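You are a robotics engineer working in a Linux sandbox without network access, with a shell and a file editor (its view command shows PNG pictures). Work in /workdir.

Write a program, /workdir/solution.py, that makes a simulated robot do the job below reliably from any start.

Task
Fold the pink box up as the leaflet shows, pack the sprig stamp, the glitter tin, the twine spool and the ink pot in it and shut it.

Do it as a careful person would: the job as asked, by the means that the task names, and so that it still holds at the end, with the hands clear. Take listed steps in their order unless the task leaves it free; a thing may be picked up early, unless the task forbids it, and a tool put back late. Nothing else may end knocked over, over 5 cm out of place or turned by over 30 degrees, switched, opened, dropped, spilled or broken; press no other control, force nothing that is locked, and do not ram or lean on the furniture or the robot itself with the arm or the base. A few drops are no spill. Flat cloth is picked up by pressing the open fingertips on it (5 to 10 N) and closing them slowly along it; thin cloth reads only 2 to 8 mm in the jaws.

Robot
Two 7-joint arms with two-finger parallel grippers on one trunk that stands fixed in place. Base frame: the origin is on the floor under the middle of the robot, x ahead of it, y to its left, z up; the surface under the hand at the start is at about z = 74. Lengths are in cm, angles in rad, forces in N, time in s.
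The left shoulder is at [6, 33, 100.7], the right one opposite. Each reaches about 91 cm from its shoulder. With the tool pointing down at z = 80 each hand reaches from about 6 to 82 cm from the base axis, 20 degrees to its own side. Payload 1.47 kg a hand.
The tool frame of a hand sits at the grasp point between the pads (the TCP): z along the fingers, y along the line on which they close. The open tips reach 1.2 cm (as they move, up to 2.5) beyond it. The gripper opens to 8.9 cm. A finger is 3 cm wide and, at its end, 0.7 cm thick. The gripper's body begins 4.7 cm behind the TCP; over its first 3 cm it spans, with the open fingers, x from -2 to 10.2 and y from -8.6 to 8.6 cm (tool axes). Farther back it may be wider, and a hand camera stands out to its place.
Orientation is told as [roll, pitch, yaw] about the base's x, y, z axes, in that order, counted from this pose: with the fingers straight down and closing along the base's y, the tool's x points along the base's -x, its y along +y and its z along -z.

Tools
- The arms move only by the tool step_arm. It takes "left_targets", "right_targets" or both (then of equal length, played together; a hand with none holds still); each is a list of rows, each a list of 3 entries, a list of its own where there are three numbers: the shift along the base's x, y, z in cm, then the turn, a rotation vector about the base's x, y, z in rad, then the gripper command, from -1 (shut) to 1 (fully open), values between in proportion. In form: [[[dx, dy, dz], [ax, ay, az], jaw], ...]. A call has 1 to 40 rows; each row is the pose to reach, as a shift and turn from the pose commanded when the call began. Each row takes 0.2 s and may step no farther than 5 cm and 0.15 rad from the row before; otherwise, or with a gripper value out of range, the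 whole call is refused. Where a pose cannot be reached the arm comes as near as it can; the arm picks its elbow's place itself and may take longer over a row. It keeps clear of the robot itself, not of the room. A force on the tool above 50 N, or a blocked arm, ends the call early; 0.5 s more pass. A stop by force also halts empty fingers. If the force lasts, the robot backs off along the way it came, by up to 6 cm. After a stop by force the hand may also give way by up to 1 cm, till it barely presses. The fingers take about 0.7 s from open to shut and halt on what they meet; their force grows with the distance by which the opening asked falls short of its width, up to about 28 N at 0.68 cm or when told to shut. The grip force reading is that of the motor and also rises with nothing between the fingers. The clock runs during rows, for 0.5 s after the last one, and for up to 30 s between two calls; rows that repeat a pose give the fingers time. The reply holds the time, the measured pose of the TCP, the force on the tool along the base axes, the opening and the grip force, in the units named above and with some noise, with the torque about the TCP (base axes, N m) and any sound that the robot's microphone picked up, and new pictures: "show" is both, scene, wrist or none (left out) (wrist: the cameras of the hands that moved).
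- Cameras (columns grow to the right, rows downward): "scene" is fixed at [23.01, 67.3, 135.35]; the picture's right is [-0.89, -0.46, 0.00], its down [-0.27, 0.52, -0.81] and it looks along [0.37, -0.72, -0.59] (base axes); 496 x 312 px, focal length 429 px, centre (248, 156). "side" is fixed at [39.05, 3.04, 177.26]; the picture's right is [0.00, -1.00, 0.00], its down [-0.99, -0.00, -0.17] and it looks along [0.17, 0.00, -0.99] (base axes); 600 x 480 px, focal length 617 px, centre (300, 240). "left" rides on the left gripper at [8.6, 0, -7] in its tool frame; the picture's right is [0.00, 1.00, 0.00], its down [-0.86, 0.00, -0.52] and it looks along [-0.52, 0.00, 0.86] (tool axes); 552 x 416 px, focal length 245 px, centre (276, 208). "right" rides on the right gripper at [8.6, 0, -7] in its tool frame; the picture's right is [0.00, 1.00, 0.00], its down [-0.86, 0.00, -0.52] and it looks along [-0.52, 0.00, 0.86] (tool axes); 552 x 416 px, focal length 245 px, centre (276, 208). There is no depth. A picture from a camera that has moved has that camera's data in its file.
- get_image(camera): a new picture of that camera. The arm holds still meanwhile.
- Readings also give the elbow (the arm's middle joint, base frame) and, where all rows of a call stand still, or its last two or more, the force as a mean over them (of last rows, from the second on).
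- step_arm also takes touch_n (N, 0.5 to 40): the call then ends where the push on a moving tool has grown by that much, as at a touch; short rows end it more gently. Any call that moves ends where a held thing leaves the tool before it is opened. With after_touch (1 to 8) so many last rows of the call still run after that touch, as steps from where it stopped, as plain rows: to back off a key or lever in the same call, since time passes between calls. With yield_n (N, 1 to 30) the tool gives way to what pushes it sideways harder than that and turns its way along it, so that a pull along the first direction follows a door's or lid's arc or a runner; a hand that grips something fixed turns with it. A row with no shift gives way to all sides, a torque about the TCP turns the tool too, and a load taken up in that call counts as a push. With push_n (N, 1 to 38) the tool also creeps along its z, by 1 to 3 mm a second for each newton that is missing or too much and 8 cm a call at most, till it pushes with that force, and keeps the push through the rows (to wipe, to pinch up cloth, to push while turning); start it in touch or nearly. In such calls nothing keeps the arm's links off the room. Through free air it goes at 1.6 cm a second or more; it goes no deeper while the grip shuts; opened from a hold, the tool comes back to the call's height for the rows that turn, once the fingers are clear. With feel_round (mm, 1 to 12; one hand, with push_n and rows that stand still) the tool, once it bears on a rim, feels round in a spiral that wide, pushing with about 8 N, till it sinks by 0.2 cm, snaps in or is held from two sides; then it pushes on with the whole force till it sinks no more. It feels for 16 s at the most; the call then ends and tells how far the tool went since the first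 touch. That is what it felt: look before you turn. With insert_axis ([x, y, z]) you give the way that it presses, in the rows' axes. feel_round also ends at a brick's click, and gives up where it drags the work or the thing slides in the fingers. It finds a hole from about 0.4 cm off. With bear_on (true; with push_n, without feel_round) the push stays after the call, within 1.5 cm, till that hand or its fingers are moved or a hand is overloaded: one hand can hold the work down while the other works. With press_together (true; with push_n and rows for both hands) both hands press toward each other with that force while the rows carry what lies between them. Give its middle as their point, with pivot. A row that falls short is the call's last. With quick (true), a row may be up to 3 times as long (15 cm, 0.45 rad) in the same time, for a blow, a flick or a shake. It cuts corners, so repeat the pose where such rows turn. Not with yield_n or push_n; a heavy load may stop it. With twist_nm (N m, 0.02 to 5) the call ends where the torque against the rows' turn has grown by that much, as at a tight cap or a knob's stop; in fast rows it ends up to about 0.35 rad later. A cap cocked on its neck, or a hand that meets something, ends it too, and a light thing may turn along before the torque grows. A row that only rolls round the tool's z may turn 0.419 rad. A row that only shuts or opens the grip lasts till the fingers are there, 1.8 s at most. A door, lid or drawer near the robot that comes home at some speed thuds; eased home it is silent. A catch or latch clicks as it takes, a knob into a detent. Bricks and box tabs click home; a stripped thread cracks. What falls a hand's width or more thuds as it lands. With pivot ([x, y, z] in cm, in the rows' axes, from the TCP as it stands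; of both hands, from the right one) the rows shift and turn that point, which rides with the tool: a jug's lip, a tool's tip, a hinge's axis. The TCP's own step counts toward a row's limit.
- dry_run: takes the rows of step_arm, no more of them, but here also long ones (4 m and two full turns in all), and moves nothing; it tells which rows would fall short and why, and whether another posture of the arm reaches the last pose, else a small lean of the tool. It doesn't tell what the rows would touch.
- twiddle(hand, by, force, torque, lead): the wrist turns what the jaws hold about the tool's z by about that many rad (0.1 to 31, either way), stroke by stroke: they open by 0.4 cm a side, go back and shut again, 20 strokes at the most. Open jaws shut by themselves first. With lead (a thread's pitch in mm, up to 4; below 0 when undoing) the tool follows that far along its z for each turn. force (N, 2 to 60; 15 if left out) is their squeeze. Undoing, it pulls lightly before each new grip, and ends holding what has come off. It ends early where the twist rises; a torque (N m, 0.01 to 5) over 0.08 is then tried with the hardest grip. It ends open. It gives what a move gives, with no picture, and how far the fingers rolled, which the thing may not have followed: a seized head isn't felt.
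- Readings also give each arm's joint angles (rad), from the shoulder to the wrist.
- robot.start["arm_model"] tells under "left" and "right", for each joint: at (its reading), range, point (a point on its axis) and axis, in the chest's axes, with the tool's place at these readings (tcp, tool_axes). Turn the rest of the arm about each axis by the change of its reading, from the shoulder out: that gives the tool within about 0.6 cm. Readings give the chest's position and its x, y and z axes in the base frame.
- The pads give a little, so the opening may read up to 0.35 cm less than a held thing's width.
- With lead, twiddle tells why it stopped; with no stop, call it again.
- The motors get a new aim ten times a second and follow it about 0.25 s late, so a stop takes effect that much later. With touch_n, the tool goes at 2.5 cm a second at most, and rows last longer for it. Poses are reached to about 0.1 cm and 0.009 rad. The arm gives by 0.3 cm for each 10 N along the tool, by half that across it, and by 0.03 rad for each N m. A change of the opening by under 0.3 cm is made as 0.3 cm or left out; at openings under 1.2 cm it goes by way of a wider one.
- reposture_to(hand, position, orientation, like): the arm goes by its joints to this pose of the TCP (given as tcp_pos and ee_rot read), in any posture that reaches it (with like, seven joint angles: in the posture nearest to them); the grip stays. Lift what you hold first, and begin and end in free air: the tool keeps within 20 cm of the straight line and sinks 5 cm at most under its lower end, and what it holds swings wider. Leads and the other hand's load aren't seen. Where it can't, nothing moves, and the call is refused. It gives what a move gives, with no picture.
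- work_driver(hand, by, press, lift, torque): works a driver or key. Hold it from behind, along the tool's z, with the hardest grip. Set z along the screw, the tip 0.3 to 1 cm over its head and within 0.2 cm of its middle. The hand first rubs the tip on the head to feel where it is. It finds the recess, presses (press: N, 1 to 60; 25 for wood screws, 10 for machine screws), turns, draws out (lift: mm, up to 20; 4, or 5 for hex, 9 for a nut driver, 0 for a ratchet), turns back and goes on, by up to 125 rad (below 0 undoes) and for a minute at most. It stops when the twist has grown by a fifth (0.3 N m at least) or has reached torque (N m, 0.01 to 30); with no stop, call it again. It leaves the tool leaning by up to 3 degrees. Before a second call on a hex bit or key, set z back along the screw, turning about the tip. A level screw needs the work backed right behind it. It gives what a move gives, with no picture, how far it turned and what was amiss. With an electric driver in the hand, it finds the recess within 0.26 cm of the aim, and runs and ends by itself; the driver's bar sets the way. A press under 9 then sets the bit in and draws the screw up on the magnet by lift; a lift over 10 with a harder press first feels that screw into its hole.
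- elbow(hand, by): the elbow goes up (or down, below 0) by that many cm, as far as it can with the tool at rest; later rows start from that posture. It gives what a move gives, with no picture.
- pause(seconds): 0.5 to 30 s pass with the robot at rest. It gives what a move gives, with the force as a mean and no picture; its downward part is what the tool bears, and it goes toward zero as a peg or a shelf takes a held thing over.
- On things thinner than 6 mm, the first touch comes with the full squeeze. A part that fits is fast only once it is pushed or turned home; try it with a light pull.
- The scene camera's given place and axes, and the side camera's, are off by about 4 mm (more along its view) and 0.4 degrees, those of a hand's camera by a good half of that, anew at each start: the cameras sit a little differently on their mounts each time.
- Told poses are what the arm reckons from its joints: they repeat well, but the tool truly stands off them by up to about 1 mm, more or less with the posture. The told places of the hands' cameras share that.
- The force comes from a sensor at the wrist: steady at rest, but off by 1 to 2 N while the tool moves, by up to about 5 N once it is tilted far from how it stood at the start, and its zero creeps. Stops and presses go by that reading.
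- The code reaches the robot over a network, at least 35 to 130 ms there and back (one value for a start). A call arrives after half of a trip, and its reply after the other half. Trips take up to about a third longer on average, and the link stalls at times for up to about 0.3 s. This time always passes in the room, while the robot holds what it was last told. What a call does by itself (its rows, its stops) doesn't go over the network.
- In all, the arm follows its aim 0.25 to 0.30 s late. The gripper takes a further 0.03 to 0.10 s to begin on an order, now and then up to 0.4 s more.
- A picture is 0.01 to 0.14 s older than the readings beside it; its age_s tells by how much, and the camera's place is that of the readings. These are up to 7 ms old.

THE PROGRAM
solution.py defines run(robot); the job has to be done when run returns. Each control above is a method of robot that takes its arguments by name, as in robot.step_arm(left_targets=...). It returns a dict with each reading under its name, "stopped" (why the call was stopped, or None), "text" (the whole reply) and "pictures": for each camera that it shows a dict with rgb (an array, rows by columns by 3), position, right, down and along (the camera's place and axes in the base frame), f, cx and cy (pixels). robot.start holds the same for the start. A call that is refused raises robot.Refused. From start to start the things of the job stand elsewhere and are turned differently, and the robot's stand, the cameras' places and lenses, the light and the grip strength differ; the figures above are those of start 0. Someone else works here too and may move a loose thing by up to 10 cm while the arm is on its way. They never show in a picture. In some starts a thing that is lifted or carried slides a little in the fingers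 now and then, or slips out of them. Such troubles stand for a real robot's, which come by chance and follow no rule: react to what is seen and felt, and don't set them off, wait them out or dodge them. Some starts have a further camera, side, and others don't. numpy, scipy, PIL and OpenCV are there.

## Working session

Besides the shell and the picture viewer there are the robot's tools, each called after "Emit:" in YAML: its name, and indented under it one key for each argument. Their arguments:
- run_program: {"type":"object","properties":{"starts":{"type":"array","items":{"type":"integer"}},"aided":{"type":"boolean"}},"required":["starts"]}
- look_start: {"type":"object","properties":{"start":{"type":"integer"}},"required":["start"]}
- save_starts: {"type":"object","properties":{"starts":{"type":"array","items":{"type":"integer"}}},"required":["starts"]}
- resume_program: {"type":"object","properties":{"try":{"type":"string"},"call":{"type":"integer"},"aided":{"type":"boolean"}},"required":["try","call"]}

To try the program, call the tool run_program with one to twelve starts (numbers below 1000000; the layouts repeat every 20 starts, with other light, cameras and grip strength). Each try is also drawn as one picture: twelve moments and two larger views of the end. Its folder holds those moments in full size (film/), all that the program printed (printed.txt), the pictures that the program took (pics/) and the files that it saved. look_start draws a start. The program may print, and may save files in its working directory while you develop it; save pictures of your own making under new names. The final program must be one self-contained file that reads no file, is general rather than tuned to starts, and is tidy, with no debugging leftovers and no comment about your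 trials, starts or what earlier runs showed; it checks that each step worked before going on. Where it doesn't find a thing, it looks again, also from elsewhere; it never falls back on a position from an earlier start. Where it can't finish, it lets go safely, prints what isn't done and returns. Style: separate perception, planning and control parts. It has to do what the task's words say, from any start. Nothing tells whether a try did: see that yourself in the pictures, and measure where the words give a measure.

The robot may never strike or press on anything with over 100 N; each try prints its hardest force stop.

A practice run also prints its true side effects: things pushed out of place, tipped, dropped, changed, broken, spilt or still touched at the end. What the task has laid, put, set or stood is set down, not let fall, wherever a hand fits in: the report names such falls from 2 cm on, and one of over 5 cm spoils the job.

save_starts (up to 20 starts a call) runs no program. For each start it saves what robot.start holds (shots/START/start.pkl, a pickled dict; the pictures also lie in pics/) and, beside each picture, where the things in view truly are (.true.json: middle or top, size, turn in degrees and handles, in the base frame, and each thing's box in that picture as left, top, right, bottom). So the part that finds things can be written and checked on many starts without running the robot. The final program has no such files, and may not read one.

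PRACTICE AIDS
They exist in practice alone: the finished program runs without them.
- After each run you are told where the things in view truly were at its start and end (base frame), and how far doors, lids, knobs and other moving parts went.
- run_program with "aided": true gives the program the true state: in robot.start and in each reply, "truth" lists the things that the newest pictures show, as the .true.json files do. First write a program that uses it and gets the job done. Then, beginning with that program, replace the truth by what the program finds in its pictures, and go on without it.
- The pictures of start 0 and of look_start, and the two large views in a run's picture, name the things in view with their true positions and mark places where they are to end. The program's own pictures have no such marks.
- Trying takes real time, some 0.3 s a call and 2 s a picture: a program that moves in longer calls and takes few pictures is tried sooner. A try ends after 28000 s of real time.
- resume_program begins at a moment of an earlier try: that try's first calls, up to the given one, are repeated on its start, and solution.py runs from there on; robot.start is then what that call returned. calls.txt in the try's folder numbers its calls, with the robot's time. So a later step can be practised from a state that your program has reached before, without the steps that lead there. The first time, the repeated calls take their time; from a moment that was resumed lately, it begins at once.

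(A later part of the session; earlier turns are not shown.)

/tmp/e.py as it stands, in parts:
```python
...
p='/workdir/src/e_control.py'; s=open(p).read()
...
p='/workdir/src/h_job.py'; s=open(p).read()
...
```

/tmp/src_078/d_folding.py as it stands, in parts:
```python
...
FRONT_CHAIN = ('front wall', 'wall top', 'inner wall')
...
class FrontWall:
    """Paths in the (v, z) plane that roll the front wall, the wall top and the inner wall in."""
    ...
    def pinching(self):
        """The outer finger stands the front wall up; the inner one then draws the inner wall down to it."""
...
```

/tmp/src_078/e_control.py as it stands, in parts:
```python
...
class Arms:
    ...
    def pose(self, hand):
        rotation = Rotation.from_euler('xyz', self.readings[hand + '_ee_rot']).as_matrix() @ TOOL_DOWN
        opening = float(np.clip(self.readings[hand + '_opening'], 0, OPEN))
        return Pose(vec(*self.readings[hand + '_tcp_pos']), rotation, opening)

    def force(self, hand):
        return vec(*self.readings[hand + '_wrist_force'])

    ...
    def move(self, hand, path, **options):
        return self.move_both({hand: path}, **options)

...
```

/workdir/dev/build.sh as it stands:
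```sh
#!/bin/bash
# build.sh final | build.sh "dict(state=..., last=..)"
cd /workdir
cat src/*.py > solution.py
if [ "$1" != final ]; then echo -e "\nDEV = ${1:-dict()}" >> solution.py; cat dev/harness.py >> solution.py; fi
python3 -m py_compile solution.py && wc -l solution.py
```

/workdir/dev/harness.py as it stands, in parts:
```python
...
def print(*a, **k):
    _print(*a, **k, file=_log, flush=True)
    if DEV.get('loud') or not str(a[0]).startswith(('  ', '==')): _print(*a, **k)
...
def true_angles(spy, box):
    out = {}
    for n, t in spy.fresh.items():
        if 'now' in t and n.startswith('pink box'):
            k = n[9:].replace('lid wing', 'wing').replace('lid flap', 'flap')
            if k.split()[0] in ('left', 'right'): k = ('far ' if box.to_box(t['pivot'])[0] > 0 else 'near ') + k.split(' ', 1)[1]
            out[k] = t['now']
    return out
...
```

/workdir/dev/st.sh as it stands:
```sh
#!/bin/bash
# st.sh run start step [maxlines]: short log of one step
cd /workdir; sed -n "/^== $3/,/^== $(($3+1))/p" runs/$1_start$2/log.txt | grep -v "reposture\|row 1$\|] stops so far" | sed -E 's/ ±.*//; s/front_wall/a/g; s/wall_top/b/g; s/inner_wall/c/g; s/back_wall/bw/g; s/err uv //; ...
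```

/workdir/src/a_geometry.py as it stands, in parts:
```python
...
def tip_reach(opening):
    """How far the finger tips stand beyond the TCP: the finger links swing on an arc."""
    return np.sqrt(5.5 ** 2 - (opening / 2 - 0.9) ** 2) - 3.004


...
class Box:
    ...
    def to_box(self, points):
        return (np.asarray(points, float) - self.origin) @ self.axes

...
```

Emit:
run_program:
  starts: [15,14,17,19,36,0,1,16]
  aided: true

```text
start 15: the program ran to its end; ended at 967 s after 478 calls; force stops 0; side effects: none; picture: runs/082_start15/film.png
truly, at the start (base frame, cm): pink box middle [43.3, -9.5, 74.1], turned -15.0 degrees; sprig stamp middle [73.8, -35.5, 75.1], turned 130.0 degrees; pink box inside top [43.4, -9.3, 74.3], turned -15.0 degrees; glitter tin middle [65.5, 24.0, 75.0], turned 121.0 degrees; twine spool middle [40.3, -34.8, 75.0], turned 122.0 degrees; ink pot middle [34.9, 27.0, 75.0], turned 45.0 degrees; pink box right front ear middle [51.1, -22.6, 74.1], turned to -0.0 degrees (shut 90.0, open 0.0); pink box inner wall middle [39.3, -24.5, 74.1], turned to 0.0 degrees (shut 90.0, open 0.0); pink box wall top middle [40.0, -22.1, 74.1], turned to -0.0 degrees (shut 90.0, open 0.0); pink box front wall middle [40.7, -19.6, 74.1], turned to -0.0 degrees (shut 90.0, open 0.0); pink box right side middle [53.9, -12.3, 74.1], turned to 0.0 degrees (shut 90.0, open 0.0); pink box left front ear middle [30.1, -17.0, 74.1], turned to -0.0 degrees (shut 90.0, open 0.0); pink box left lid wing middle [39.0, 13.0, 74.1], turned to 0.0 degrees (shut 90.0, open 0.0); pink box left side middle [32.8, -6.7, 74.1], turned to 0.0 degrees (shut 90.0, open 0.0); pink box left back ear middle [35.5, 3.3, 74.1],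 turned to 0.0 degrees (shut 90.0, open 0.0); pink box lid middle [48.5, 10.2, 74.1], turned to 0.0 degrees (shut 90.0, open 0.0)
truly, at the end (base frame, cm): pink box middle [45.5, -7.2, 74.1], turned -1.0 degrees; sprig stamp middle [48.8, -3.9, 75.4], turned 89.0 degrees; pink box inside top [45.5, -7.0, 74.3], turned -1.0 degrees; glitter tin middle [42.0, -4.0, 75.3], turned 158.0 degrees; twine spool middle [41.6, -9.8, 75.3], turned 93.0 degrees; ink pot middle [49.2, -9.8, 75.4], turned 64.0 degrees; pink box wall top middle [45.4, -15.0, 78.7], turned to 86.1 degrees (shut 90.0, open 0.0); pink box left front ear middle [39.6, -14.9, 76.4], turned to 89.6 degrees (shut 90.0, open 0.0); pink box front wall middle [45.4, -15.4, 76.4], turned to 89.4 degrees (shut 90.0, open 0.0); pink box inner wall middle [45.4, -14.6, 76.5], turned to 93.0 degrees (shut 90.0, open 0.0); pink box lid flap middle [45.4, -14.2, 76.3], turned to 85.6 degrees (shut 90.0, open 0.0); pink box right front ear middle [51.2, -15.1, 76.4], turned to 89.6 degrees (shut 90.0, open 0.0); pink box lid middle [45.5, -6.5, 78.4], turned to 94.2 degrees (shut 90.0, open 0.0); pink box left lid wing middle [37.5, -6.6, 76.7], turned to 93.9 degrees (shut 90.0, open 0.0); pink box left side middle [36.9, -7.0, 76.4], turned to 89.4 degrees (shut 90.0, open 0.0); pink box right lid wing middle [53.7, -6.9, 76.7], turned to 91.7 degrees (shut 90.0, open 0.0)
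truly, parts that move: pink box right front ear turns from 90 (shut) to 0 (open) degrees: -0 at the start, -0 to 151.1 on the way, 89.6 at the end; pink box inner wall turns from 90 (shut) to 0 (open) degrees: 0 at the start, 0 to 114.7 on the way, 93 at the end; pink box wall top turns from 90 (shut) to 0 (open) degrees: -0 at the start, -0 to 93.8 on the way, 86.1 at the end; pink box front wall turns from 90 (shut) to 0 (open) degrees: -0 at the start, -0 to 90.5 on the way, 89.4 at the end; pink box right side turns from 90 (shut) to 0 (open) degrees: 0 at the start, 0 to 92 on the way, 89.4 at the end; pink box left front ear turns from 90 (shut) to 0 (open) degrees: -0 at the start, -0 to 151 on the way, 89.6 at the end; pink box left lid wing turns from 90 (shut) to 0 (open) degrees: 0 at the start, 0 to 157.6 on the way, 93.9 at the end; pink box left side turns from 90 (shut) to 0 (open) degrees: 0 at the start, 0 to 92 on the way, 89.4 at the end
The box is folded, packed and shut.
end call 478 t 967 views 103

start 14: the program ran to its end; ended at 1042 s after 517 calls; force stops 0; side effects: none; picture: runs/082_start14/film.png
truly, at the start (base frame, cm): pink box middle [39.6, 3.2, 74.1], turned 167.0 degrees; sprig stamp middle [57.0, -10.3, 75.1], turned -21.0 degrees; pink box inside top [39.6, 3.0, 74.3], turned 167.0 degrees; glitter tin middle [49.1, 38.8, 75.0], turned 62.0 degrees; twine spool middle [49.8, -32.1, 75.0], turned -73.0 degrees; ink pot middle [70.4, 30.8, 75.0], turned 133.0 degrees; pink box left lid wing middle [44.6, -19.1, 74.1], turned to 0.0 degrees (shut 90.0, open 0.0); pink box lid middle [35.0, -16.6, 74.1], turned to 0.0 degrees (shut 90.0, open 0.0); pink box left back ear middle [47.8, -9.4,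 74.1], turned to 0.0 degrees (shut 90.0, open 0.0); pink box back wall middle [37.2, -6.9, 74.1], turned to -0.0 degrees (shut 90.0, open 0.0); pink box lid flap middle [32.8, -25.8, 74.1], turned to 0.0 degrees (shut 90.0, open 0.0); pink box right lid wing middle [25.2, -14.6, 74.1], turned to 0.0 degrees (shut 90.0, open 0.0); pink box inner wall middle [43.2, 18.4, 74.1], turned to 0.0 degrees (shut 90.0, open 0.0); pink box left side middle [50.3, 0.7, 74.1], turned to 0.0 degrees (shut 90.0, open 0.0); pink box wall top middle [42.6, 15.9, 74.1], turned to -0.0 degrees (shut 90.0, open 0.0); pink box front wall middle [42.0, 13.4, 74.1], turned to -0.0 degrees (shut 90.0, open 0.0)
truly, at the end (base frame, cm): pink box middle [44.7, 8.2, 74.1], turned 179.0 degrees; sprig stamp middle [48.1, 5.1, 75.4], turned -1.0 degrees; pink box inside top [44.7, 8.0, 74.3], turned 179.0 degrees; glitter tin middle [41.2, 5.2, 75.3], turned 83.0 degrees; twine spool middle [41.0, 11.1, 75.3], turned -100.0 degrees; ink pot middle [48.7, 11.1, 75.4], turned 179.0 degrees; pink box wall top middle [44.9, 16.0, 78.6], turned to 91.4 degrees (shut 90.0, open 0.0); pink box right front ear middle [39.0, 16.2, 76.4], turned to 89.6 degrees (shut 90.0, open 0.0); pink box front wall middle [44.9, 16.4, 76.4], turned to 89.4 degrees (shut 90.0, open 0.0); pink box inner wall middle [44.8, 15.7, 76.4], turned to 87.6 degrees (shut 90.0, open 0.0); pink box lid flap middle [44.8, 15.2, 76.2], turned to 85.1 degrees (shut 90.0, open 0.0); pink box left front ear middle [50.7, 15.9, 76.4], turned to 89.6 degrees (shut 90.0, open 0.0); pink box lid middle [44.7, 7.5, 78.3], turned to 94.6 degrees (shut 90.0, open 0.0); pink box right lid wing middle [36.6, 7.9, 76.6], turned to 94.5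 degrees (shut 90.0, open 0.0); pink box right side middle [36.0, 8.4, 76.4], turned to 89.5 degrees (shut 90.0, open 0.0); pink box left lid wing middle [52.9, 7.6, 76.6], turned to 89.7 degrees (shut 90.0, open 0.0)
truly, parts that move: pink box left lid wing turns from 90 (shut) to 0 (open) degrees: 0 at the start, 0 to 150.7 on the way, 89.7 at the end; pink box lid turns from 90 (shut) to 0 (open) degrees: 0 at the start, -0.7 to 94.6 on the way, 94.6 at the end; pink box left back ear turns from 90 (shut) to 0 (open) degrees: 0 at the start, 0 to 150.8 on the way, 89.8 at the end; pink box back wall turns from 90 (shut) to 0 (open) degrees: -0 at the start, -0.1 to 90.6 on the way, 87.6 at the end; pink box lid flap turns from 90 (shut) to 0 (open) degrees: 0 at the start, 0 to 114.5 on the way, 85.1 at the end; pink box right lid wing turns from 90 (shut) to 0 (open) degrees: 0 at the start, 0 to 159 on the way, 94.5 at the end; pink box inner wall turns from 90 (shut) to 0 (open) degrees: 0 at the start, -1.4 to 108.5 on the way, 87.6 at the end; pink box left side turns from 90 (shut) to 0 (open) degrees: 0 at the start, 0 to 92 on the way, 89.5 at the end
Could not raise the sides and roll the front wall in yet: the inner wall has sprung out
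The box is folded, packed and shut.
end call 517 t 1042 views 103

start 17: the program ran to its end; ended at 915 s after 439 calls; force stops 0; side effects: none; picture: runs/082_start17/film.png
truly, at the start (base frame, cm): pink box middle [44.1, 12.4, 74.1], turned -176.0 degrees; sprig stamp middle [42.3, -30.4, 75.1], turned -153.0 degrees; pink box inside top [44.1, 12.2, 74.3], turned -176.0 degrees; glitter tin middle [69.9, 36.5, 75.0], turned -175.0 degrees; twine spool middle [63.1, -19.6, 75.0], turned 113.0 degrees; ink pot middle [54.5, 39.3, 75.0], turned 149.0 degrees; pink box front wall middle [43.4, 22.8, 74.1], turned to -0.0 degrees (shut 90.0, open 0.0); pink box wall top middle [43.2, 25.4, 74.1], turned to -0.0 degrees (shut 90.0, open 0.0); pink box inner wall middle [43.1, 27.9, 74.1], turned to 0.0 degrees (shut 90.0, open 0.0); pink box right lid wing middle [35.5, -8.9, 74.1], turned to 0.0 degrees (shut 90.0, open 0.0); pink box right front ear middle [32.5, 22.3, 74.1], turned to -0.0 degrees (shut 90.0, open 0.0); pink box lid middle [45.4, -7.9, 74.1], turned to 0.0 degrees (shut 90.0, open 0.0); pink box right side middle [33.2, 11.7, 74.1], turned to 0.0 degrees (shut 90.0, open 0.0); pink box left front ear middle [54.3, 23.7, 74.1], turned to -0.0 degrees (shut 90.0, open 0.0); pink box lid flap middle [46.0, -17.3, 74.1], turned to 0.0 degrees (shut 90.0, open 0.0); pink box right back ear middle [33.9, 1.3, 74.1], turned to 0.0 degrees (shut 90.0, open 0.0)
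truly, at the end (base frame, cm): pink box middle [44.9, 9.2, 74.1], turned -179.0 degrees; pink box inside top [44.9, 9.0, 74.3], turned -179.0 degrees; glitter tin middle [41.2, 5.6, 75.3], turned -132.0 degrees; twine spool middle [41.5, 12.1, 75.3], turned 87.0 degrees; pink box wall top middle [44.8, 17.0, 78.7], turned to 87.8 degrees (shut 90.0, open 0.0); pink box right front ear middle [39.0, 16.9, 76.4], turned to 89.6 degrees (shut 90.0, open 0.0); pink box front wall middle [44.8, 17.4, 76.4], turned to 89.3 degrees (shut 90.0, open 0.0); pink box inner wall middle [44.8, 16.7, 76.5], turned to 91.3 degrees (shut 90.0, open 0.0); pink box lid flap middle [44.8, 16.2, 76.3], turned to 85.3 degrees (shut 90.0, open 0.0); pink box left front ear middle [50.6, 17.1, 76.4], turned to 89.6 degrees (shut 90.0, open 0.0); pink box lid middle [44.9, 8.5, 78.4], turned to 94.4 degrees (shut 90.0, open 0.0); pink box right lid wing middle [36.9, 8.6, 76.6], turned to 93.6 degrees (shut 90.0, open 0.0); pink box right side middle [36.3, 9.0, 76.4], turned to 89.5 degrees (shut 90.0, open 0.0); pink box left lid wing middle [53.1, 8.9, 76.6], turned to 91.7 degrees (shut 90.0, open 0.0); pink box left side middle [53.6, 9.4, 76.4], turned to 89.5 degrees (shut 90.0, open 0.0); pink box right back ear middle [39.0, 1.2, 76.4], turned to 90.0 degrees (shut 90.0, open 0.0)
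truly, parts that move: pink box front wall turns from 90 (shut) to 0 (open) degrees: -0 at the start, -0 to 90.5 on the way, 89.3 at the end; pink box wall top turns from 90 (shut) to 0 (open) degrees: -0 at the start, -0 to 93.5 on the way, 87.8 at the end; pink box inner wall turns from 90 (shut) to 0 (open) degrees: 0 at the start, -1.3 to 111.9 on the way, 91.3 at the end; pink box right lid wing turns from 90 (shut) to 0 (open) degrees: 0 at the start, 0 to 157.1 on the way, 93.6 at the end; pink box right front ear turns from 90 (shut) to 0 (open) degrees: -0 at the start, -0 to 150 on the way, 89.6 at the end; pink box lid turns from 90 (shut) to 0 (open) degrees: 0 at the start, -0.6 to 94.4 on the way, 94.4 at the end; pink box right side turns from 90 (shut) to 0 (open) degrees: 0 at the start, 0 to 92.1 on the way, 89.5 at the end; pink box left front ear turns from 90 (shut) to 0 (open) degrees: -0 at the start, -0 to 150 on the way, 89.6 at the end
The box is folded, packed and shut.
end call 439 t 915 views 89

start 19: the program ran to its end; ended at 1020 s after 477 calls; force stops 0; side effects: none; picture: runs/082_start19/film.png
truly, at the start (base frame, cm): pink box middle [44.8, 11.2, 74.1], turned 145.0 degrees; sprig stamp middle [49.5, -13.6, 75.1], turned 138.0 degrees; pink box inside top [44.7, 11.0, 74.3], turned 145.0 degrees; glitter tin middle [68.2, 31.0, 75.0], turned 69.0 degrees; twine spool middle [52.0, -34.6, 75.0], turned -147.0 degrees; ink pot middle [55.8, 35.9, 75.0], turned 144.0 degrees; pink box left lid wing middle [41.1, -11.4, 74.1], turned to 0.0 degrees (shut 90.0, open 0.0); pink box right front ear middle [42.0, 26.2, 74.1], turned to -0.0 degrees (shut 90.0, open 0.0); pink box right side middle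 [35.8, 17.4, 74.1], turned to 0.0 degrees (shut 90.0, open 0.0); pink box lid middle [33.1, -5.5, 74.1], turned to -0.0 degrees (shut 90.0, open 0.0); pink box lid flap middle [27.7, -13.2, 74.1], turned to 0.0 degrees (shut 90.0, open 0.0); pink box front wall middle [50.7, 19.7, 74.1], turned to -0.0 degrees (shut 90.0, open 0.0); pink box wall top middle [52.2, 21.8, 74.1], turned to -0.0 degrees (shut 90.0, open 0.0); pink box inner wall middle [53.7, 23.9, 74.1], turned to 0.0 degrees (shut 90.0, open 0.0); pink box left back ear middle [47.7, -3.6, 74.1], turned to 0.0 degrees (shut 90.0, open 0.0); pink box back wall middle [38.8, 2.6, 74.1], turned to -0.0 degrees (shut 90.0, open 0.0)
truly, at the end (base frame, cm): pink box middle [45.0, 7.7, 74.1], turned 178.0 degrees; sprig stamp middle [48.2, 4.3, 75.4], turned 179.0 degrees; pink box inside top [44.9, 7.5, 74.3], turned 178.0 degrees; glitter tin middle [41.3, 4.9, 75.3], turned 97.0 degrees; twine spool middle [41.3, 10.6, 75.3], turned -175.0 degrees; ink pot middle [49.0, 10.8, 75.4], turned 168.0 degrees; pink box wall top middle [45.2, 15.6, 78.7], turned to 89.7 degrees (shut 90.0, open 0.0); pink box right front ear middle [39.4, 15.7, 76.4], turned to 89.6 degrees (shut 90.0, open 0.0); pink box front wall middle [45.2, 15.9, 76.4], turned to 89.3 degrees (shut 90.0, open 0.0); pink box inner wall middle [45.2, 15.2, 76.4], turned to 89.4 degrees (shut 90.0, open 0.0); pink box lid flap middle [45.2, 14.7, 76.3], turned to 85.7 degrees (shut 90.0, open 0.0); pink box left front ear middle [51.0, 15.4, 76.4], turned to 89.6 degrees (shut 90.0, open 0.0); pink box lid middle [44.9, 7.1, 78.4], turned to 94.0 degrees (shut 90.0, open 0.0); pink box right lid wing middle [36.9, 7.5, 76.6], turned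 to 94.6 degrees (shut 90.0, open 0.0); pink box right side middle [36.3, 8.0, 76.4], turned to 89.5 degrees (shut 90.0, open 0.0); pink box left lid wing middle [53.2, 7.0, 76.6], turned to 89.1 degrees (shut 90.0, open 0.0)
truly, parts that move: pink box left lid wing turns from 90 (shut) to 0 (open) degrees: 0 at the start, 0 to 149.5 on the way, 89.1 at the end; pink box right front ear turns from 90 (shut) to 0 (open) degrees: -0 at the start, -0 to 149.5 on the way, 89.6 at the end; pink box right side turns from 90 (shut) to 0 (open) degrees: 0 at the start, 0 to 92.1 on the way, 89.5 at the end; pink box lid turns from 90 (shut) to 0 (open) degrees: -0 at the start, -0.8 to 94 on the way, 94 at the end; pink box lid flap turns from 90 (shut) to 0 (open) degrees: 0 at the start, 0 to 117.7 on the way, 85.7 at the end; pink box front wall turns from 90 (shut) to 0 (open) degrees: -0 at the start, -0 to 90.6 on the way, 89.3 at the end; pink box wall top turns from 90 (shut) to 0 (open) degrees: -0 at the start, -0 to 93.7 on the way, 89.7 at the end; pink box inner wall turns from 90 (shut) to 0 (open) degrees: 0 at the start, -1 to 113.6 on the way, 89.4 at the end
The box is folded, packed and shut.
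end call 477 t 1020 views 99

start 36: the program ran to its end; ended at 771 s after 383 calls; force stops 0; side effects: none; picture: runs/082_start36/film.png
truly, at the start (base frame, cm): pink box middle [51.3, 2.7, 74.1], turned -151.0 degrees; sprig stamp middle [53.0, -34.4, 75.1], turned 39.0 degrees; pink box inside top [51.4, 2.6, 74.3], turned -151.0 degrees; glitter tin middle [62.7, 27.7, 75.0], turned -153.0 degrees; twine spool middle [82.8, -28.2, 75.0], turned -1.0 degrees; ink pot middle [56.0, 34.1, 75.0], turned 1.0 degrees; pink box inner wall middle [43.8, 16.3, 74.1], turned to 0.0 degrees (shut 90.0, open 0.0); pink box wall top middle [45.0, 14.1, 74.1], turned to -0.0 degrees (shut 90.0, open 0.0); pink box front wall middle [46.3, 11.8, 74.1], turned to -0.0 degrees (shut 90.0, open 0.0); pink box right back ear middle [46.8, -11.6, 74.1], turned to 0.0 degrees (shut 90.0, open 0.0); pink box right front ear middle [36.6, 6.8, 74.1], turned to -0.0 degrees (shut 90.0, open 0.0); pink box right lid wing middle [52.7, -20.1, 74.1], turned to 0.0 degrees (shut 90.0, open 0.0); pink box left front ear middle [55.7, 17.4, 74.1], turned to -0.0 degrees (shut 90.0, open 0.0); pink box right side middle [41.8, -2.6, 74.1], turned to 0.0 degrees (shut 90.0, open 0.0); pink box left side middle [60.9, 8.0, 74.1], turned to 0.0 degrees (shut 90.0, open 0.0); pink box lid middle [61.2, -15.0, 74.1], turned to 0.0 degrees (shut 90.0, open 0.0)
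truly, at the end (base frame, cm): pink box middle [52.8, 4.2, 74.2], turned -177.0 degrees; sprig stamp middle [44.6, -42.3, 75.1], turned 37.0 degrees; pink box inside top [52.8, 4.1, 74.3], turned -177.0 degrees; glitter tin middle [64.0, 40.8, 75.0], turned -152.0 degrees; twine spool middle [82.8, -28.2, 75.0], turned -1.0 degrees; ink pot middle [56.0, 34.1, 75.0], turned 1.0 degrees; pink box inner wall middle [52.2, 14.0, 79.0], turned to 48.7 degrees (shut 90.0, open 0.0); pink box right front ear middle [44.8, 11.6, 77.6], turned to 90.2 degrees (shut 90.0, open 0.0); pink box wall top middle [52.1, 15.8, 77.4], turned to 55.1 degrees (shut 90.0, open 0.0); pink box right lid wing middle [44.0, -16.9, 74.2], turned to 0.0 degrees (shut 90.0, open 0.0); pink box lid flap middle [54.4, -25.5, 74.2], turned to 0.0 degrees (shut 90.0, open 0.0); pink box front wall middle [52.2, 14.1, 75.6], turned to 39.8 degrees (shut 90.0, open 0.0); pink box lid middle [53.9, -16.1, 74.1], turned to 0.0 degrees (shut 90.0, open 0.0); pink box right back ear middle [45.4, -4.5, 77.4], turned to 80.3 degrees (shut 90.0, open 0.0); pink box left front ear middle [60.1, 12.4, 77.7], turned to 92.0 degrees (shut 90.0, open 0.0); pink box right side middle [42.8, 3.7, 76.0], turned to 55.5 degrees (shut 90.0, open 0.0)
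truly, parts that move: pink box inner wall turns from 90 (shut) to 0 (open) degrees: 0 at the start, -1.2 to 86.9 on the way, 48.7 at the end; pink box wall top turns from 90 (shut) to 0 (open) degrees: -0 at the start, -0 to 97.9 on the way, 55.1 at the end; pink box front wall turns from 90 (shut) to 0 (open) degrees: -0 at the start, -0 to 88.7 on the way, 39.8 at the end; pink box right back ear turns from 90 (shut) to 0 (open) degrees: 0 at the start, 0 to 152 on the way, 80.3 at the end; pink box right front ear turns from 90 (shut) to 0 (open) degrees: -0 at the start, -0 to 150.4 on the way, 90.2 at the end; pink box right lid wing turns from 90 (shut) to 0 (open) degrees: 0 at the start, 0 to 0 on the way, 0 at the end; pink box left front ear turns from 90 (shut) to 0 (open) degrees: -0 at the start, -0 to 150.3 on the way, 92 at the end; pink box right side turns from 90 (shut) to 0 (open) degrees: 0 at the start, 0 to 92 on the way, 55.5 at the end
Could not raise the sides and roll the front wall in yet: the inner wall has sprung out
Could not raise the sides and roll the front wall in yet: a side has got away
Could not raise the sides and roll the front wall in yet: a side has got away
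Could not raise the sides and roll the front wall in yet: a side has got away
Not done: raise the sides and roll the front wall in; fold the wings and the flap up; raise the back wall; pack the items; shut the lid
end call 383 t 771 views 73

start 0: the program ran to its end; ended at 936 s after 454 calls; force stops 0; side effects: none; picture: runs/082_start0/film.png
truly, at the start (base frame, cm): pink box middle [54.3, -2.1, 74.1], turned 157.0 degrees; sprig stamp middle [63.8, -23.6, 75.1], turned 163.0 degrees; pink box inside top [54.2, -2.3, 74.3], turned 157.0 degrees; glitter tin middle [68.3, 29.3, 75.0], turned -11.0 degrees; twine spool middle [73.9, -31.1, 75.0], turned -50.0 degrees; ink pot middle [59.1, 29.6, 75.0], turned 159.0 degrees; pink box lid middle [46.4, -20.9, 74.1], turned to -0.0 degrees (shut 90.0, open 0.0); pink box right lid wing middle [37.1, -17.3, 74.1], turned to 0.0 degrees (shut 90.0, open 0.0); pink box right front ear middle [48.4, 11.9, 74.1], turned to -0.0 degrees (shut 90.0, open 0.0); pink box lid flap middle [42.7, -29.6, 74.1], turned to 0.0 degrees (shut 90.0, open 0.0); pink box back wall middle [50.2, -11.8, 74.1], turned to -0.0 degrees (shut 90.0, open 0.0); pink box right back ear middle [40.2, -7.5, 74.1], turned to 0.0 degrees (shut 90.0, open 0.0); pink box left lid wing middle [55.4, -25.0, 74.1], turned to 0.0 degrees (shut 90.0, open 0.0); pink box right side middle [44.2, 2.1, 74.1], turned to 0.0 degrees (shut 90.0, open 0.0); pink box wall top middle [59.3, 9.9, 74.1], turned to -0.0 degrees (shut 90.0, open 0.0); pink box inner wall middle [60.3, 12.2, 74.1], turned to 0.0 degrees (shut 90.0, open 0.0)
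truly, at the end (base frame, cm): pink box middle [59.2, 4.3, 74.1], turned 180.0 degrees; sprig stamp middle [62.9, 1.5, 75.4], turned 180.0 degrees; pink box inside top [59.2, 4.1, 74.3], turned 180.0 degrees; glitter tin middle [55.3, 1.3, 75.3], turned 22.0 degrees; twine spool middle [55.9, 7.1, 75.3], turned -82.0 degrees; ink pot middle [62.8, 7.3, 75.4], turned -168.0 degrees; pink box right front ear middle [53.4, 12.2, 76.4], turned to 89.6 degrees (shut 90.0, open 0.0); pink box wall top middle [59.3, 12.2, 78.7], turned to 84.1 degrees (shut 90.0, open 0.0); pink box front wall middle [59.3, 12.5, 76.4], turned to 89.4 degrees (shut 90.0, open 0.0); pink box inner wall middle [59.3, 11.8, 76.5], turned to 94.9 degrees (shut 90.0, open 0.0); pink box lid flap middle [59.3, 11.3, 76.3], turned to 85.2 degrees (shut 90.0, open 0.0); pink box right side middle [50.6, 4.3, 76.4], turned to 89.5 degrees (shut 90.0, open 0.0); pink box right lid wing middle [51.1, 3.9, 76.7], turned to 93.0 degrees (shut 90.0, open 0.0); pink box right back ear middle [53.1, -3.5, 76.4], turned to 89.6 degrees (shut 90.0, open 0.0); pink box lid middle [59.2, 3.6, 78.4], turned to 94.5 degrees (shut 90.0, open 0.0); pink box left front ear middle [65.1, 12.1, 76.4], turned to 89.6 degrees (shut 90.0, open 0.0)
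truly, parts that move: pink box lid turns from 90 (shut) to 0 (open) degrees: -0 at the start, -0.7 to 94.5 on the way, 94.5 at the end; pink box right lid wing turns from 90 (shut) to 0 (open) degrees: 0 at the start, 0 to 156.2 on the way, 93 at the end; pink box right front ear turns from 90 (shut) to 0 (open) degrees: -0 at the start, -0 to 151.4 on the way, 89.6 at the end; pink box lid flap turns from 90 (shut) to 0 (open) degrees: 0 at the start, 0 to 121.6 on the way, 85.2 at the end; pink box back wall turns from 90 (shut) to 0 (open) degrees: -0 at the start, -0.2 to 90.6 on the way, 87.3 at the end; pink box right back ear turns from 90 (shut) to 0 (open) degrees: 0 at the start, 0 to 149.8 on the way, 89.6 at the end; pink box left lid wing turns from 90 (shut) to 0 (open) degrees: 0 at the start, 0 to 155.2 on the way, 92.3 at the end; pink box right side turns from 90 (shut) to 0 (open) degrees: 0 at the start, 0 to 92 on the way, 89.5 at the end
The box is folded, packed and shut.
end call 454 t 936 views 96

start 1: the program ran to its end; ended at 963 s after 456 calls; force stops 0; side effects: none; picture: runs/082_start1/film.png
truly, at the start (base frame, cm): pink box middle [50.2, 6.5, 74.1], turned 174.0 degrees; sprig stamp middle [46.7, -33.4, 75.1], turned 28.0 degrees; pink box inside top [50.2, 6.4, 74.3], turned 174.0 degrees; glitter tin middle [70.8, 35.1, 75.0], turned -50.0 degrees; twine spool middle [65.7, -11.8, 75.0], turned -30.0 degrees; ink pot middle [83.6, 27.0, 75.0], turned -155.0 degrees; pink box left lid wing middle [57.9, -15.0, 74.1], turned to 0.0 degrees (shut 90.0, open 0.0); pink box lid flap middle [47.1, -23.1, 74.1], turned to 0.0 degrees (shut 90.0, open 0.0); pink box lid middle [48.1, -13.7, 74.1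], turned to 0.0 degrees (shut 90.0, open 0.0); pink box right front ear middle [40.5, 18.3, 74.1], turned to -0.0 degrees (shut 90.0, open 0.0); pink box inner wall middle [51.9, 22.0, 74.1], turned to 0.0 degrees (shut 90.0, open 0.0); pink box left back ear middle [60.0, -4.9, 74.1], turned to 0.0 degrees (shut 90.0, open 0.0); pink box wall top middle [51.6, 19.5, 74.1], turned to -0.0 degrees (shut 90.0, open 0.0); pink box front wall middle [51.3, 16.9, 74.1], turned to -0.0 degrees (shut 90.0, open 0.0); pink box back wall middle [49.1, -3.8, 74.1], turned to -0.0 degrees (shut 90.0, open 0.0); pink box right lid wing middle [38.2, -12.9, 74.1], turned to 0.0 degrees (shut 90.0, open 0.0)
truly, at the end (base frame, cm): pink box middle [54.9, 6.1, 74.1], turned 179.0 degrees; sprig stamp middle [58.4, 3.2, 75.4], turned -1.0 degrees; pink box inside top [54.8, 6.0, 74.3], turned 179.0 degrees; glitter tin middle [51.0, 2.7, 75.3], turned -24.0 degrees; twine spool middle [51.5, 9.3, 75.3], turned -51.0 degrees; ink pot middle [58.5, 8.8, 75.4], turned -126.0 degrees; pink box wall top middle [55.0, 14.0, 78.7], turned to 87.0 degrees (shut 90.0, open 0.0); pink box right front ear middle [49.2, 14.1, 76.4], turned to 89.6 degrees (shut 90.0, open 0.0); pink box front wall middle [55.0, 14.3, 76.4], turned to 89.3 degrees (shut 90.0, open 0.0); pink box inner wall middle [55.0, 13.6, 76.5], turned to 92.1 degrees (shut 90.0, open 0.0); pink box lid flap middle [55.0, 13.2, 76.2], turned to 85.4 degrees (shut 90.0, open 0.0); pink box right side middle [46.2, 6.3, 76.4], turned to 89.5 degrees (shut 90.0, open 0.0); pink box right lid wing middle [46.7, 5.8, 76.6], turned to 92.6 degrees (shut 90.0, open 0.0); pink box lid middle [54.8, 5.5, 78.4], turned to 94.4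 degrees (shut 90.0, open 0.0); pink box left front ear middle [60.8, 13.9, 76.4], turned to 89.6 degrees (shut 90.0, open 0.0); pink box right back ear middle [48.6, -1.6, 76.4], turned to 90.2 degrees (shut 90.0, open 0.0)
truly, parts that move: pink box left lid wing turns from 90 (shut) to 0 (open) degrees: 0 at the start, 0 to 154.3 on the way, 91.8 at the end; pink box lid flap turns from 90 (shut) to 0 (open) degrees: 0 at the start, 0 to 123 on the way, 85.4 at the end; pink box lid turns from 90 (shut) to 0 (open) degrees: 0 at the start, -0.7 to 94.4 on the way, 94.4 at the end; pink box right front ear turns from 90 (shut) to 0 (open) degrees: -0 at the start, -0 to 150.5 on the way, 89.6 at the end; pink box inner wall turns from 90 (shut) to 0 (open) degrees: 0 at the start, -1.3 to 115.8 on the way, 92.1 at the end; pink box left back ear turns from 90 (shut) to 0 (open) degrees: 0 at the start, 0 to 149.6 on the way, 90.2 at the end; pink box wall top turns from 90 (shut) to 0 (open) degrees: -0 at the start, -0 to 93.4 on the way, 87 at the end; pink box front wall turns from 90 (shut) to 0 (open) degrees: -0 at the start, -0 to 90.6 on the way, 89.3 at the end
The box is folded, packed and shut.
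end call 456 t 963 views 91

start 16: the program ran to its end; ended at 961 s after 509 calls; force stops 0; side effects: none; picture: runs/082_start16/film.png
truly, at the start (base frame, cm): pink box middle [51.3, 2.7, 74.1], turned -151.0 degrees; sprig stamp middle [53.0, -34.4, 75.1], turned 39.0 degrees; pink box inside top [51.4, 2.6, 74.3], turned -151.0 degrees; glitter tin middle [62.7, 27.7, 75.0], turned -153.0 degrees; twine spool middle [82.8, -28.2, 75.0], turned -1.0 degrees; ink pot middle [56.0, 34.1, 75.0], turned 1.0 degrees; pink box right back ear middle [46.8, -11.6, 74.1], turned to 0.0 degrees (shut 90.0, open 0.0); pink box right lid wing middle [52.7, -20.1, 74.1], turned to 0.0 degrees (shut 90.0, open 0.0); pink box back wall middle [56.4, -6.4, 74.1], turned to -0.0 degrees (shut 90.0, open 0.0); pink box lid middle [61.2, -15.0, 74.1], turned to 0.0 degrees (shut 90.0, open 0.0); pink box right side middle [41.8, -2.6, 74.1], turned to 0.0 degrees (shut 90.0, open 0.0); pink box inner wall middle [43.8, 16.3, 74.1], turned to 0.0 degrees (shut 90.0, open 0.0); pink box wall top middle [45.0, 14.1, 74.1], turned to -0.0 degrees (shut 90.0, open 0.0); pink box lid flap middle [65.8, -23.3, 74.1], turned to 0.0 degrees (shut 90.0, open 0.0); pink box front wall middle [46.3, 11.8, 74.1], turned to -0.0 degrees (shut 90.0, open 0.0); pink box right front ear middle [36.6, 6.8, 74.1], turned to -0.0 degrees (shut 90.0, open 0.0)
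truly, at the end (base frame, cm): pink box middle [54.3, 5.2, 74.1], turned -179.0 degrees; pink box inside top [54.3, 5.0, 74.3], turned -179.0 degrees; glitter tin middle [50.7, 1.9, 75.3], turned -130.0 degrees; twine spool middle [50.7, 8.2, 75.3], turned -20.0 degrees; ink pot middle [58.0, 8.1, 75.4], turned 30.0 degrees; pink box wall top middle [54.1, 13.0, 78.7], turned to 87.7 degrees (shut 90.0, open 0.0); pink box right front ear middle [48.3, 12.9, 76.4], turned to 89.6 degrees (shut 90.0, open 0.0); pink box front wall middle [54.1, 13.3, 76.4], turned to 89.3 degrees (shut 90.0, open 0.0); pink box inner wall middle [54.1, 12.6, 76.5], turned to 91.4 degrees (shut 90.0, open 0.0); pink box lid flap middle [54.2, 12.2, 76.3], turned to 85.5 degrees (shut 90.0, open 0.0); pink box right side middle [45.6, 5.0, 76.4], turned to 89.5 degrees (shut 90.0, open 0.0); pink box right lid wing middle [46.2, 4.6, 76.6], turned to 93.3 degrees (shut 90.0, open 0.0); pink box lid middle [54.3, 4.5, 78.4], turned to 94.2 degrees (shut 90.0, open 0.0); pink box left front ear middle [59.9, 13.1, 76.4], turned to 89.6 degrees (shut 90.0, open 0.0); pink box right back ear middle [48.3, -2.8, 76.4], turned to 90.0 degrees (shut 90.0, open 0.0); pink box back wall middle [54.5, -3.1, 76.4], turned to 87.8 degrees (shut 90.0, open 0.0)
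truly, parts that move: pink box right back ear turns from 90 (shut) to 0 (open) degrees: 0 at the start, 0 to 151 on the way, 90 at the end; pink box right lid wing turns from 90 (shut) to 0 (open) degrees: 0 at the start, 0 to 156.6 on the way, 93.3 at the end; pink box back wall turns from 90 (shut) to 0 (open) degrees: -0 at the start, -0.3 to 90.6 on the way, 87.8 at the end; pink box lid turns from 90 (shut) to 0 (open) degrees: 0 at the start, -0.7 to 94.2 on the way, 94.2 at the end; pink box right side turns from 90 (shut) to 0 (open) degrees: 0 at the start, 0 to 92 on the way, 89.5 at the end; pink box inner wall turns from 90 (shut) to 0 (open) degrees: 0 at the start, -1.1 to 113 on the way, 91.4 at the end; pink box wall top turns from 90 (shut) to 0 (open) degrees: -0 at the start, -0 to 94 on the way, 87.7 at the end; pink box lid flap turns from 90 (shut) to 0 (open) degrees: 0 at the start, 0 to 121.4 on the way, 85.5 at the end
The box is folded, packed and shut.
end call 509 t 961 views 100
```

```bash
cd /workdir; W=190 dev/st.sh 082 36 2 60; echo; W=190 dev/st.sh 082 14 2 40
```

```text
== 2 (call 165, t 334)
 survey v35 box [54.1 3.8] 272.9 [0.11 0.07] yaw -0.1 a=-1/0 b=2/0 c=-0/-0 Fside=1/? Nside=-1/-0
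v36 c174 L ag 1.00 [0.19 0.01] yaw 0.1 
v37 c177 F ag 0.99 [-0.14 -0.16] yaw 0.2 Fside=-0/0
v38 c183 F ag 0.99 [-0.1 -0.2] yaw 0.4 Nside=0/0
v39 c189 F ag 0.99 [-0.07 -0.17] yaw 0.2 a=2/0 b=-4/0 c=1/-0 Fside=53/53 Nside=51/51
v40 c199 F ag 0.99 [-0.12 -0.11] yaw 0.2 a=19/17 b=11/24 c=11/2 Fside=53/53 Nside=50/51
v41 c202 F ag 1.00 [-0.15 -0.09] yaw 0.4 b=11/24 c=11/2 Nside=51/51
v42 c211 L ag 1.00 [ 0.12 -0. ] yaw 0.2 b=11/24 c=11/2 Fside=49/53 Nside=91/91
v43 c216 F ag 0.99 [-0.05 -0.08] yaw 0.4 b=11/24 c=11/2 Fside=54/53
v44 c222 F ag 0.98 [-0.07 -0.15] yaw 0.3 a=19/17 b=11/24 c=12/2 Fside=92/92 Nside=92/92
v45 c228 F ag 0.98 [-0.08 -0.17] yaw 0.4 a=51/50 b=49/58 c=42/34 Fside=92/92 Nside=92/92
v46 c259 F ag 0.99 [-0.05 -0.11] yaw -0.0 a=50/49 b=43/47 c=47/44 Fside=55/55 Nside=52/55
!!: the inner wall has sprung out
== 2 (call 264, t 548)
 survey v48 box [54.3 4.2] 272.9 [0.1 0.04] yaw -0.1 a=45/49 b=60/47 c=46/44 Fside=53/? Nside=54/55
v49 c268 L ag 0.98 [0.12 0.01] yaw 0.3 
v50 c271 F ag 0.99 [-0.07 -0.12] yaw 0.0 a=49/49 b=52/47 c=36/44 Fside=55/55 Nside=53/55
v51 c274 F ag 0.99 [-0.13 -0.17] yaw 0.2 c=36/44 Nside=54/55
v52 c283 L ag 1.00 [0.15 0. ] yaw -0.0 a=49/32 b=52/70 c=36/64 Fside=54/53 Ffe=90/98 Nside=86/86 Nfe=90/110
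v53 c288 F ag 0.98 [ 0.32 -0.36] yaw 0.2 a=49/39 c=36/51 Fside=61/53 Nbe=90/83
 [291] stopped in row 5 (left hand): the held thing left the tool
v54 c295 F ag 0.99 [ 0.01 -0.18] yaw -0.3 a=40/40 b=61/57 c=42/50 Fside=53/52 Fbe=91/101 Nside=91/92
!!: a side has got away
== 2 (call 301, t 616)
 survey v56 box [53.7 4.2] 273.7 [0.1 0.08] yaw -0.3 a=35/40 b=63/55 c=40/49 Fside=52/? Nside=54/56
v57 c306 F ag 0.99 [-0.03 -0.04] yaw -0.3 b=63/55 c=40/49
 survey v59 box [53.7 4.1] 272.2 [ 0.03 -0.01] yaw 0.2 a=33/36 b=64/57 c=43/50 Fside=50/? Nside=52/53
v60 c315 L ag 0.99 [0.05 0.03] yaw 0.4 c=43/50
v61 c318 F ag 0.99 [-0.08 -0.17] yaw 0.2 a=37/37 b=63/57 c=41/50 Fside=52/51 Nside=50/53
v62 c321 F ag 0.99 [-0.16 -0.16] yaw 0.3 b=63/57 c=41/50 Nside=54/53
v63 c330 L ag 1.00 [ 0.13 -0.04] yaw 0.1 a=37/30 b=63/70 c=41/64 Fside=50/? Ffe=90/96 Nside=88/87 Nfe=90/104
v64 c335 F ag 0.99 [ 0.19 -0.11] yaw 0.3 c=41/51 Fside=56/51 Nbe=90/82
 [338] stopped in row 4 (left hand): the held thing left the tool
v65 c342 F ag 0.99 [ 0.05 -0.05] yaw -0.4 a=41/41 b=55/56 c=47/49 Fside=52/50 Fbe=91/101 Nside=91/92 Nbe=90/84
!!: a side has got away
== 2 (call 348, t 707)
 survey v67 box [53.1 4.1] 272.8 [0.08 0.11] yaw -0.2 a=35/41 b=55/54 c=50/48 Fside=49/? Nside=55/56 Nbe=90/83
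v68 c352 L ag 0.99 [0.19 0.22] yaw -0.4 Nbe=90/83
v69 c355 F ag 0.99 [-0.05 -0.07] yaw -0.2 a=40/41 b=48/54 c=52/48 Fside=50/48 Nside=49/56 Nbe=90/83
v70 c358 F ag 0.99 [-0.08 0.05] yaw -0.2 b=48/54 Nside=56/56 Nbe=90/83
v71 c367 L ag 1.00 [0.18 0.01] yaw -0.2 a=40/33 b=48/69 c=52/63 Fside=50/? Ffe=90/98 Nside=85/84 Nfe=90/110 Nbe=90/83
v72 c372 F ag 0.99 [0.39 0.02] yaw -0.2 b=48/58 Fside=58/48 Nbe=90/79
 [375] stopped in row 3 (left hand): the held thing left the tool
v73 c379 F ag 0.99 [-0.01 -0.03] yaw 0.1 a=40/40 b=47/57 c=56/50 Fside=55/54 Fbe=91/101 Nside=90/92 Nbe=90/81
!!: a side has got away
Not done: raise the sides and roll the front wall in; fold the wings and the flap up; raise the back wall; pack the items; shut the lid
end call 383 t 771 views 73

== 2 (call 152, t 300)
 survey v32 box [44.6 6.6] 267.6 [ 0.13 -0.02] yaw -0.4 a=-0/0 b=-1/0 c=-1/-0 Fside=-1/? Nside=-2/-0
v33 c159 L ag 0.99 [ 0.24 -0.17] yaw -0.4 
v34 c162 F ag 0.99 [ 0.04 -0.17] yaw -0.1 Fside=25/0
v35 c168 F ag 1.00 [-0.07 -0.07] yaw -0.3 Nside=-0/0
v36 c174 F ag 0.99 [-0.09 0.01] yaw -0.4 a=1/0 b=-2/-0 c=-0/-0 Fside=54/52 Nside=55/52
v37 c184 F ag 0.99 [-0.11 -0.03] yaw -0.4 a=21/20 b=13/20 c=6/1 Fside=54/52 Nside=54/52
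v38 c187 F ag 1.00 [-0.06 0.1 ] yaw -0.2 b=13/20 Nside=51/52
v39 c196 L ag 1.00 [0.14 0.01] yaw -0.4 b=13/20 Fside=53/? Nside=92/92
v40 c201 F ag 1.00 [-0.09 0.01] yaw -0.4 b=13/20 Fside=52/52
v41 c207 F ag 0.98 [-0.03 0.01] yaw -0.1 a=21/20 b=12/20 c=7/1 Fside=90/92 Nside=92/92
v42 c213 F ag 0.97 [-0.01 -0.01] yaw -0.0 a=53/52 b=49/58 c=41/32 Fside=95/92 Nside=93/92
v43 c244 F ag 0.99 [0.01 0.04] yaw -0.1 a=49/50 b=77/48 c=73/42 Fside=57/55 Nside=54/55
!!: the inner wall has sprung out
== 2 (call 249, t 512)
 survey v45 box [44.6 6.9] 267.9 [ 0.07 -0.07] yaw -0.1 a=49/50 b=68/48 c=66/42 Fside=52/? Nside=55/55
v46 c253 L ag 0.98 [ 0.19 -0.1 ] yaw 0.1 c=66/42
v47 c256 F ag 0.99 [0.04 0.01] yaw -0.1 a=50/50 b=46/48 c=43/42 Fside=57/55 Nside=55/55
v48 c259 F ag 0.99 [0.03 0.15] yaw -0.1 Nside=54/55
v49 c268 L ag 1.00 [ 0.11 -0.09] yaw -0.3 a=50/33 b=46/72 c=43/61 Fside=48/? Ffe=91/99 Nside=85/84 Nfe=90/114
v50 c273 F ag 0.99 [0.37 0.02] yaw -0.4 a=50/40 b=46/58 Fside=61/53 Nbe=89/80
 [276] stopped in row 4 (left hand): the held thing left the tool
v51 c280 F ag 0.98 [-0.12 -0.01] yaw -0.1 a=44/43 b=54/58 c=52/48 Fside=93/92 Nside=93/92 Nbe=89/82
 [281] stopped in row 28 (left hand): the held thing left the tool
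 [290] right hand out of reach, : row 3 (row 3: the arm can't take that pose from this posture; short by 2.9 cm and 0.0 rad)
 [291] heard: click, click
v52 c305 F ag 0.98 [-0.03 0.09] yaw -0.2 a=89/89 b=90/93 c=90/86 Fside=93/90 Nside=90/90 Nbe=89/82
== 3 (call 306, t 618)
```

```bash
cd /workdir; for s in 15 17 19 0 1 16; do echo "#$s"; W=170 dev/st.sh 082 $s 2 40 | grep -v "^==\|survey" | tail -9; done
```

```text
#15
v43 c197 F ag 0.99 [0.06 0.2 ] yaw -0.1 a=21/20 b=10/20 c=10/3 Fside=53/53 Nside=51/52
v44 c200 F ag 1.00 [0.1 0.14] yaw -0.3 b=10/20 c=10/3 Nside=53/52
v45 c209 L ag 1.00 [-0.17 -0.08] yaw -0.2 b=10/20 c=10/3 Fside=58/52 Nside=93/92
v46 c214 F ag 1.00 [0.09 0.19] yaw -0.0 b=10/20 c=10/3 Fside=52/?
v47 c220 F ag 0.98 [0.05 0.27] yaw -0.2 a=21/20 b=10/20 c=10/3 Fside=92/92 Nside=92/92
v48 c226 F ag 0.98 [0.15 0.39] yaw 0.4 a=49/51 b=51/40 c=36/53 Fside=88/92 Nside=91/92
 [229] stopped in row 5 (left hand): the held thing left the tool
 [238] heard: click, click
v49 c248 F ag 0.98 [-0.23 0.23] yaw -0.1 a=90/89 b=90/92 c=90/87 Fside=91/89 Nside=93/89
#17
v36 c187 F ag 1.00 [ 0.15 -0.06] yaw -0.0 b=14/27 c=13/3 Nside=50/52
v37 c196 L ag 1.00 [-0.05 0.14] yaw -0.2 b=14/27 c=13/3 Fside=52/51 Nside=92/92
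v38 c201 F ag 1.00 [ 0.12 -0. ] yaw -0.2 b=14/27 c=13/3 Fside=51/?
v39 c207 F ag 0.98 [ 0.15 -0.1 ] yaw 0.1 a=16/14 b=13/27 c=14/3 Fside=90/92 Nside=91/92
v40 c213 F ag 0.98 [ 0.14 -0.1 ] yaw -0.0 a=51/51 b=45/42 c=49/54 Fside=93/92 Nside=92/92
 [214] stopped in row 28 (left hand): the held thing left the tool
 [215] stopped in row 10 (left hand): the held thing left the tool
 [226] heard: click, click
v41 c237 F ag 0.99 [ 0.09 -0.04] yaw -0.2 a=89/89 b=90/92 c=90/87 Fside=89/89 Nside=90/89
#19
v41 c201 F ag 0.94 [-0.16 0.08] yaw -0.1 b=12/23 c=12/2 Nside=52/52
v42 c210 L ag 1.00 [-0.13 -0.01] yaw -0.2 b=12/23 c=12/2 Fside=50/52 Nside=92/92
v43 c215 F ag 1.00 [-0.12 0.13] yaw -0.1 b=12/23 c=12/2 Fside=54/52
v44 c221 F ag 0.98 [-0.1 0.08] yaw -0.1 a=20/18 b=11/23 c=12/2 Fside=94/92 Nside=93/92
v45 c227 F ag 0.93 [-0.26 0.17] yaw -1.0 a=52/51 b=44/42 c=46/52 Fside=96/92 Nside=95/92
 [230] stopped in row 5 (right hand): the held thing left the tool
 [238] right hand out of reach, : row 3 (row 3: the arm can't take that pose from this posture; short by 2.8 cm and 0.0 rad)
 [242] heard: click, click
v46 c252 F ag 0.95 [-0.27 0.11] yaw -0.3 a=93/89 b=90/92 c=90/87 Fside=89/89 Nside=92/89
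#0
v37 c178 F ag 1.00 [ 0.22 -0.04] yaw 0.5 b=11/20 c=10/1 Nside=52/53
v38 c187 L ag 1.00 [-0.17 -0.06] yaw -0.0 b=11/20 c=10/1 Fside=52/52 Nside=92/92
v39 c192 F ag 0.99 [0.2 0.02] yaw 0.1 b=11/20 c=10/1 Fside=51/?
v40 c198 F ag 0.97 [ 0.15 -0.06] yaw 0.2 a=21/20 b=10/20 c=10/1 Fside=92/92 Nside=92/92
v41 c204 F ag 0.97 [ 0.06 -0.1 ] yaw -0.1 a=52/51 b=45/40 c=47/54 Fside=101/92 Nside=93/92
 [205] stopped in row 35 (left hand): the held thing left the tool
 [207] stopped in row 5 (right hand): the held thing left the tool
 [219] heard: click, click
v42 c230 F ag 0.99 [0.07 0.09] yaw -0.5 a=90/89 b=94/92 c=90/87 Fside=89/89 Nside=91/89
#1
v34 c176 F ag 0.99 [ 0.13 -0.1 ] yaw 0.2 a=18/16 b=13/24 c=12/2 Fside=53/52 Nside=53/52
v35 c179 F ag 1.00 [ 0.09 -0.13] yaw 0.4 b=13/24 c=12/2 Nside=51/52
v36 c188 L ag 1.00 [-0.08 0.15] yaw 0.2 b=13/24 c=12/2 Fside=54/51 Nside=93/92
v37 c193 F ag 0.99 [ 0.09 -0.12] yaw 0.2 b=13/24 c=12/2 Fside=51/?
v38 c199 F ag 0.98 [ 0.09 -0.15] yaw 0.4 a=18/16 b=12/24 c=12/2 Fside=92/92 Nside=92/92
v39 c205 F ag 0.98 [ 0.07 -0.05] yaw -0.3 a=51/51 b=40/40 c=54/56 Fside=93/92 Nside=92/92
 [208] stopped in row 5 (right hand): the held thing left the tool
 [220] heard: click, click
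v40 c231 F ag 0.99 [-0.19 -0.06] yaw -0.4 a=90/89 b=90/92 c=90/87 Fside=87/89 Nside=93/89
#16
v42 c199 F ag 0.99 [-0.06 -0.06] yaw 0.4 a=1/-0 b=-1/0 c=0/-0 Fside=55/53 Nside=51/51
v43 c209 F ag 0.99 [-0.02 -0.08] yaw 0.4 a=18/17 b=12/23 c=12/2 Fside=54/53 Nside=51/51
v44 c212 F ag 0.99 [ 0.01 -0.05] yaw 0.6 b=12/23 c=12/2 Nside=50/51
v45 c221 L ag 1.00 [ 0.09 -0.02] yaw 0.5 b=12/23 c=12/2 Fside=50/53 Nside=92/92
v46 c226 F ag 0.99 [-0.09 -0.03] yaw 0.4 b=12/23 c=12/2 Fside=52/52
v47 c232 F ag 0.98 [-0.22 -0.06] yaw -0.2 a=18/17 b=12/23 c=11/2 Fside=91/92 Nside=94/92
v48 c238 F ag 0.98 [-0.38 0.06] yaw 0.3 a=49/50 b=53/42 c=47/54 Fside=89/92 Nside=96/92
 [251] heard: click, click
v49 c263 F ag 0.99 [-0.02 0.01] yaw 0.0 a=88/89 b=90/92 c=90/87 Fside=91/90 Nside=90/90
```

```bash
cd /workdir; cat > dev/x.py <<'E'
def rd(tag, cam=None):
    spy.fresh = {}; spy.get_image(camera=cam or F); A = true_angles(spy, bench.box); p = arms.pose(F); b = bench.box
    t = spy.fresh.get('pink box')
    print(tag, b.to_box(p.position + p.rotation[:, 2] * tip_reach(p.opening))[1:], 'w%.2f' % p.opening, (arms.force(F) @ b.axes).round(0)[1:], [round(A.get(n, -99)) for n in FRONT_CHAIN], t and b.to_box(t['centre'])[:2])
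wall = FrontWall(bench.box); print(wall.angles)
path = wall.pinching(); print(len(path))
last = 0
for k in (13, 17, 19, 21, 23, 26, 30, 34, 38, 42):
    arms.move(F, path[last:k] + [path[k - 1]]); last = k; rd(k)
E
dev/build.sh "dict(state='/workdir/runs/082_start36/v045.pkl', snippet='/workdir/dev/x.py')"
```

```text
2213 solution.py
```

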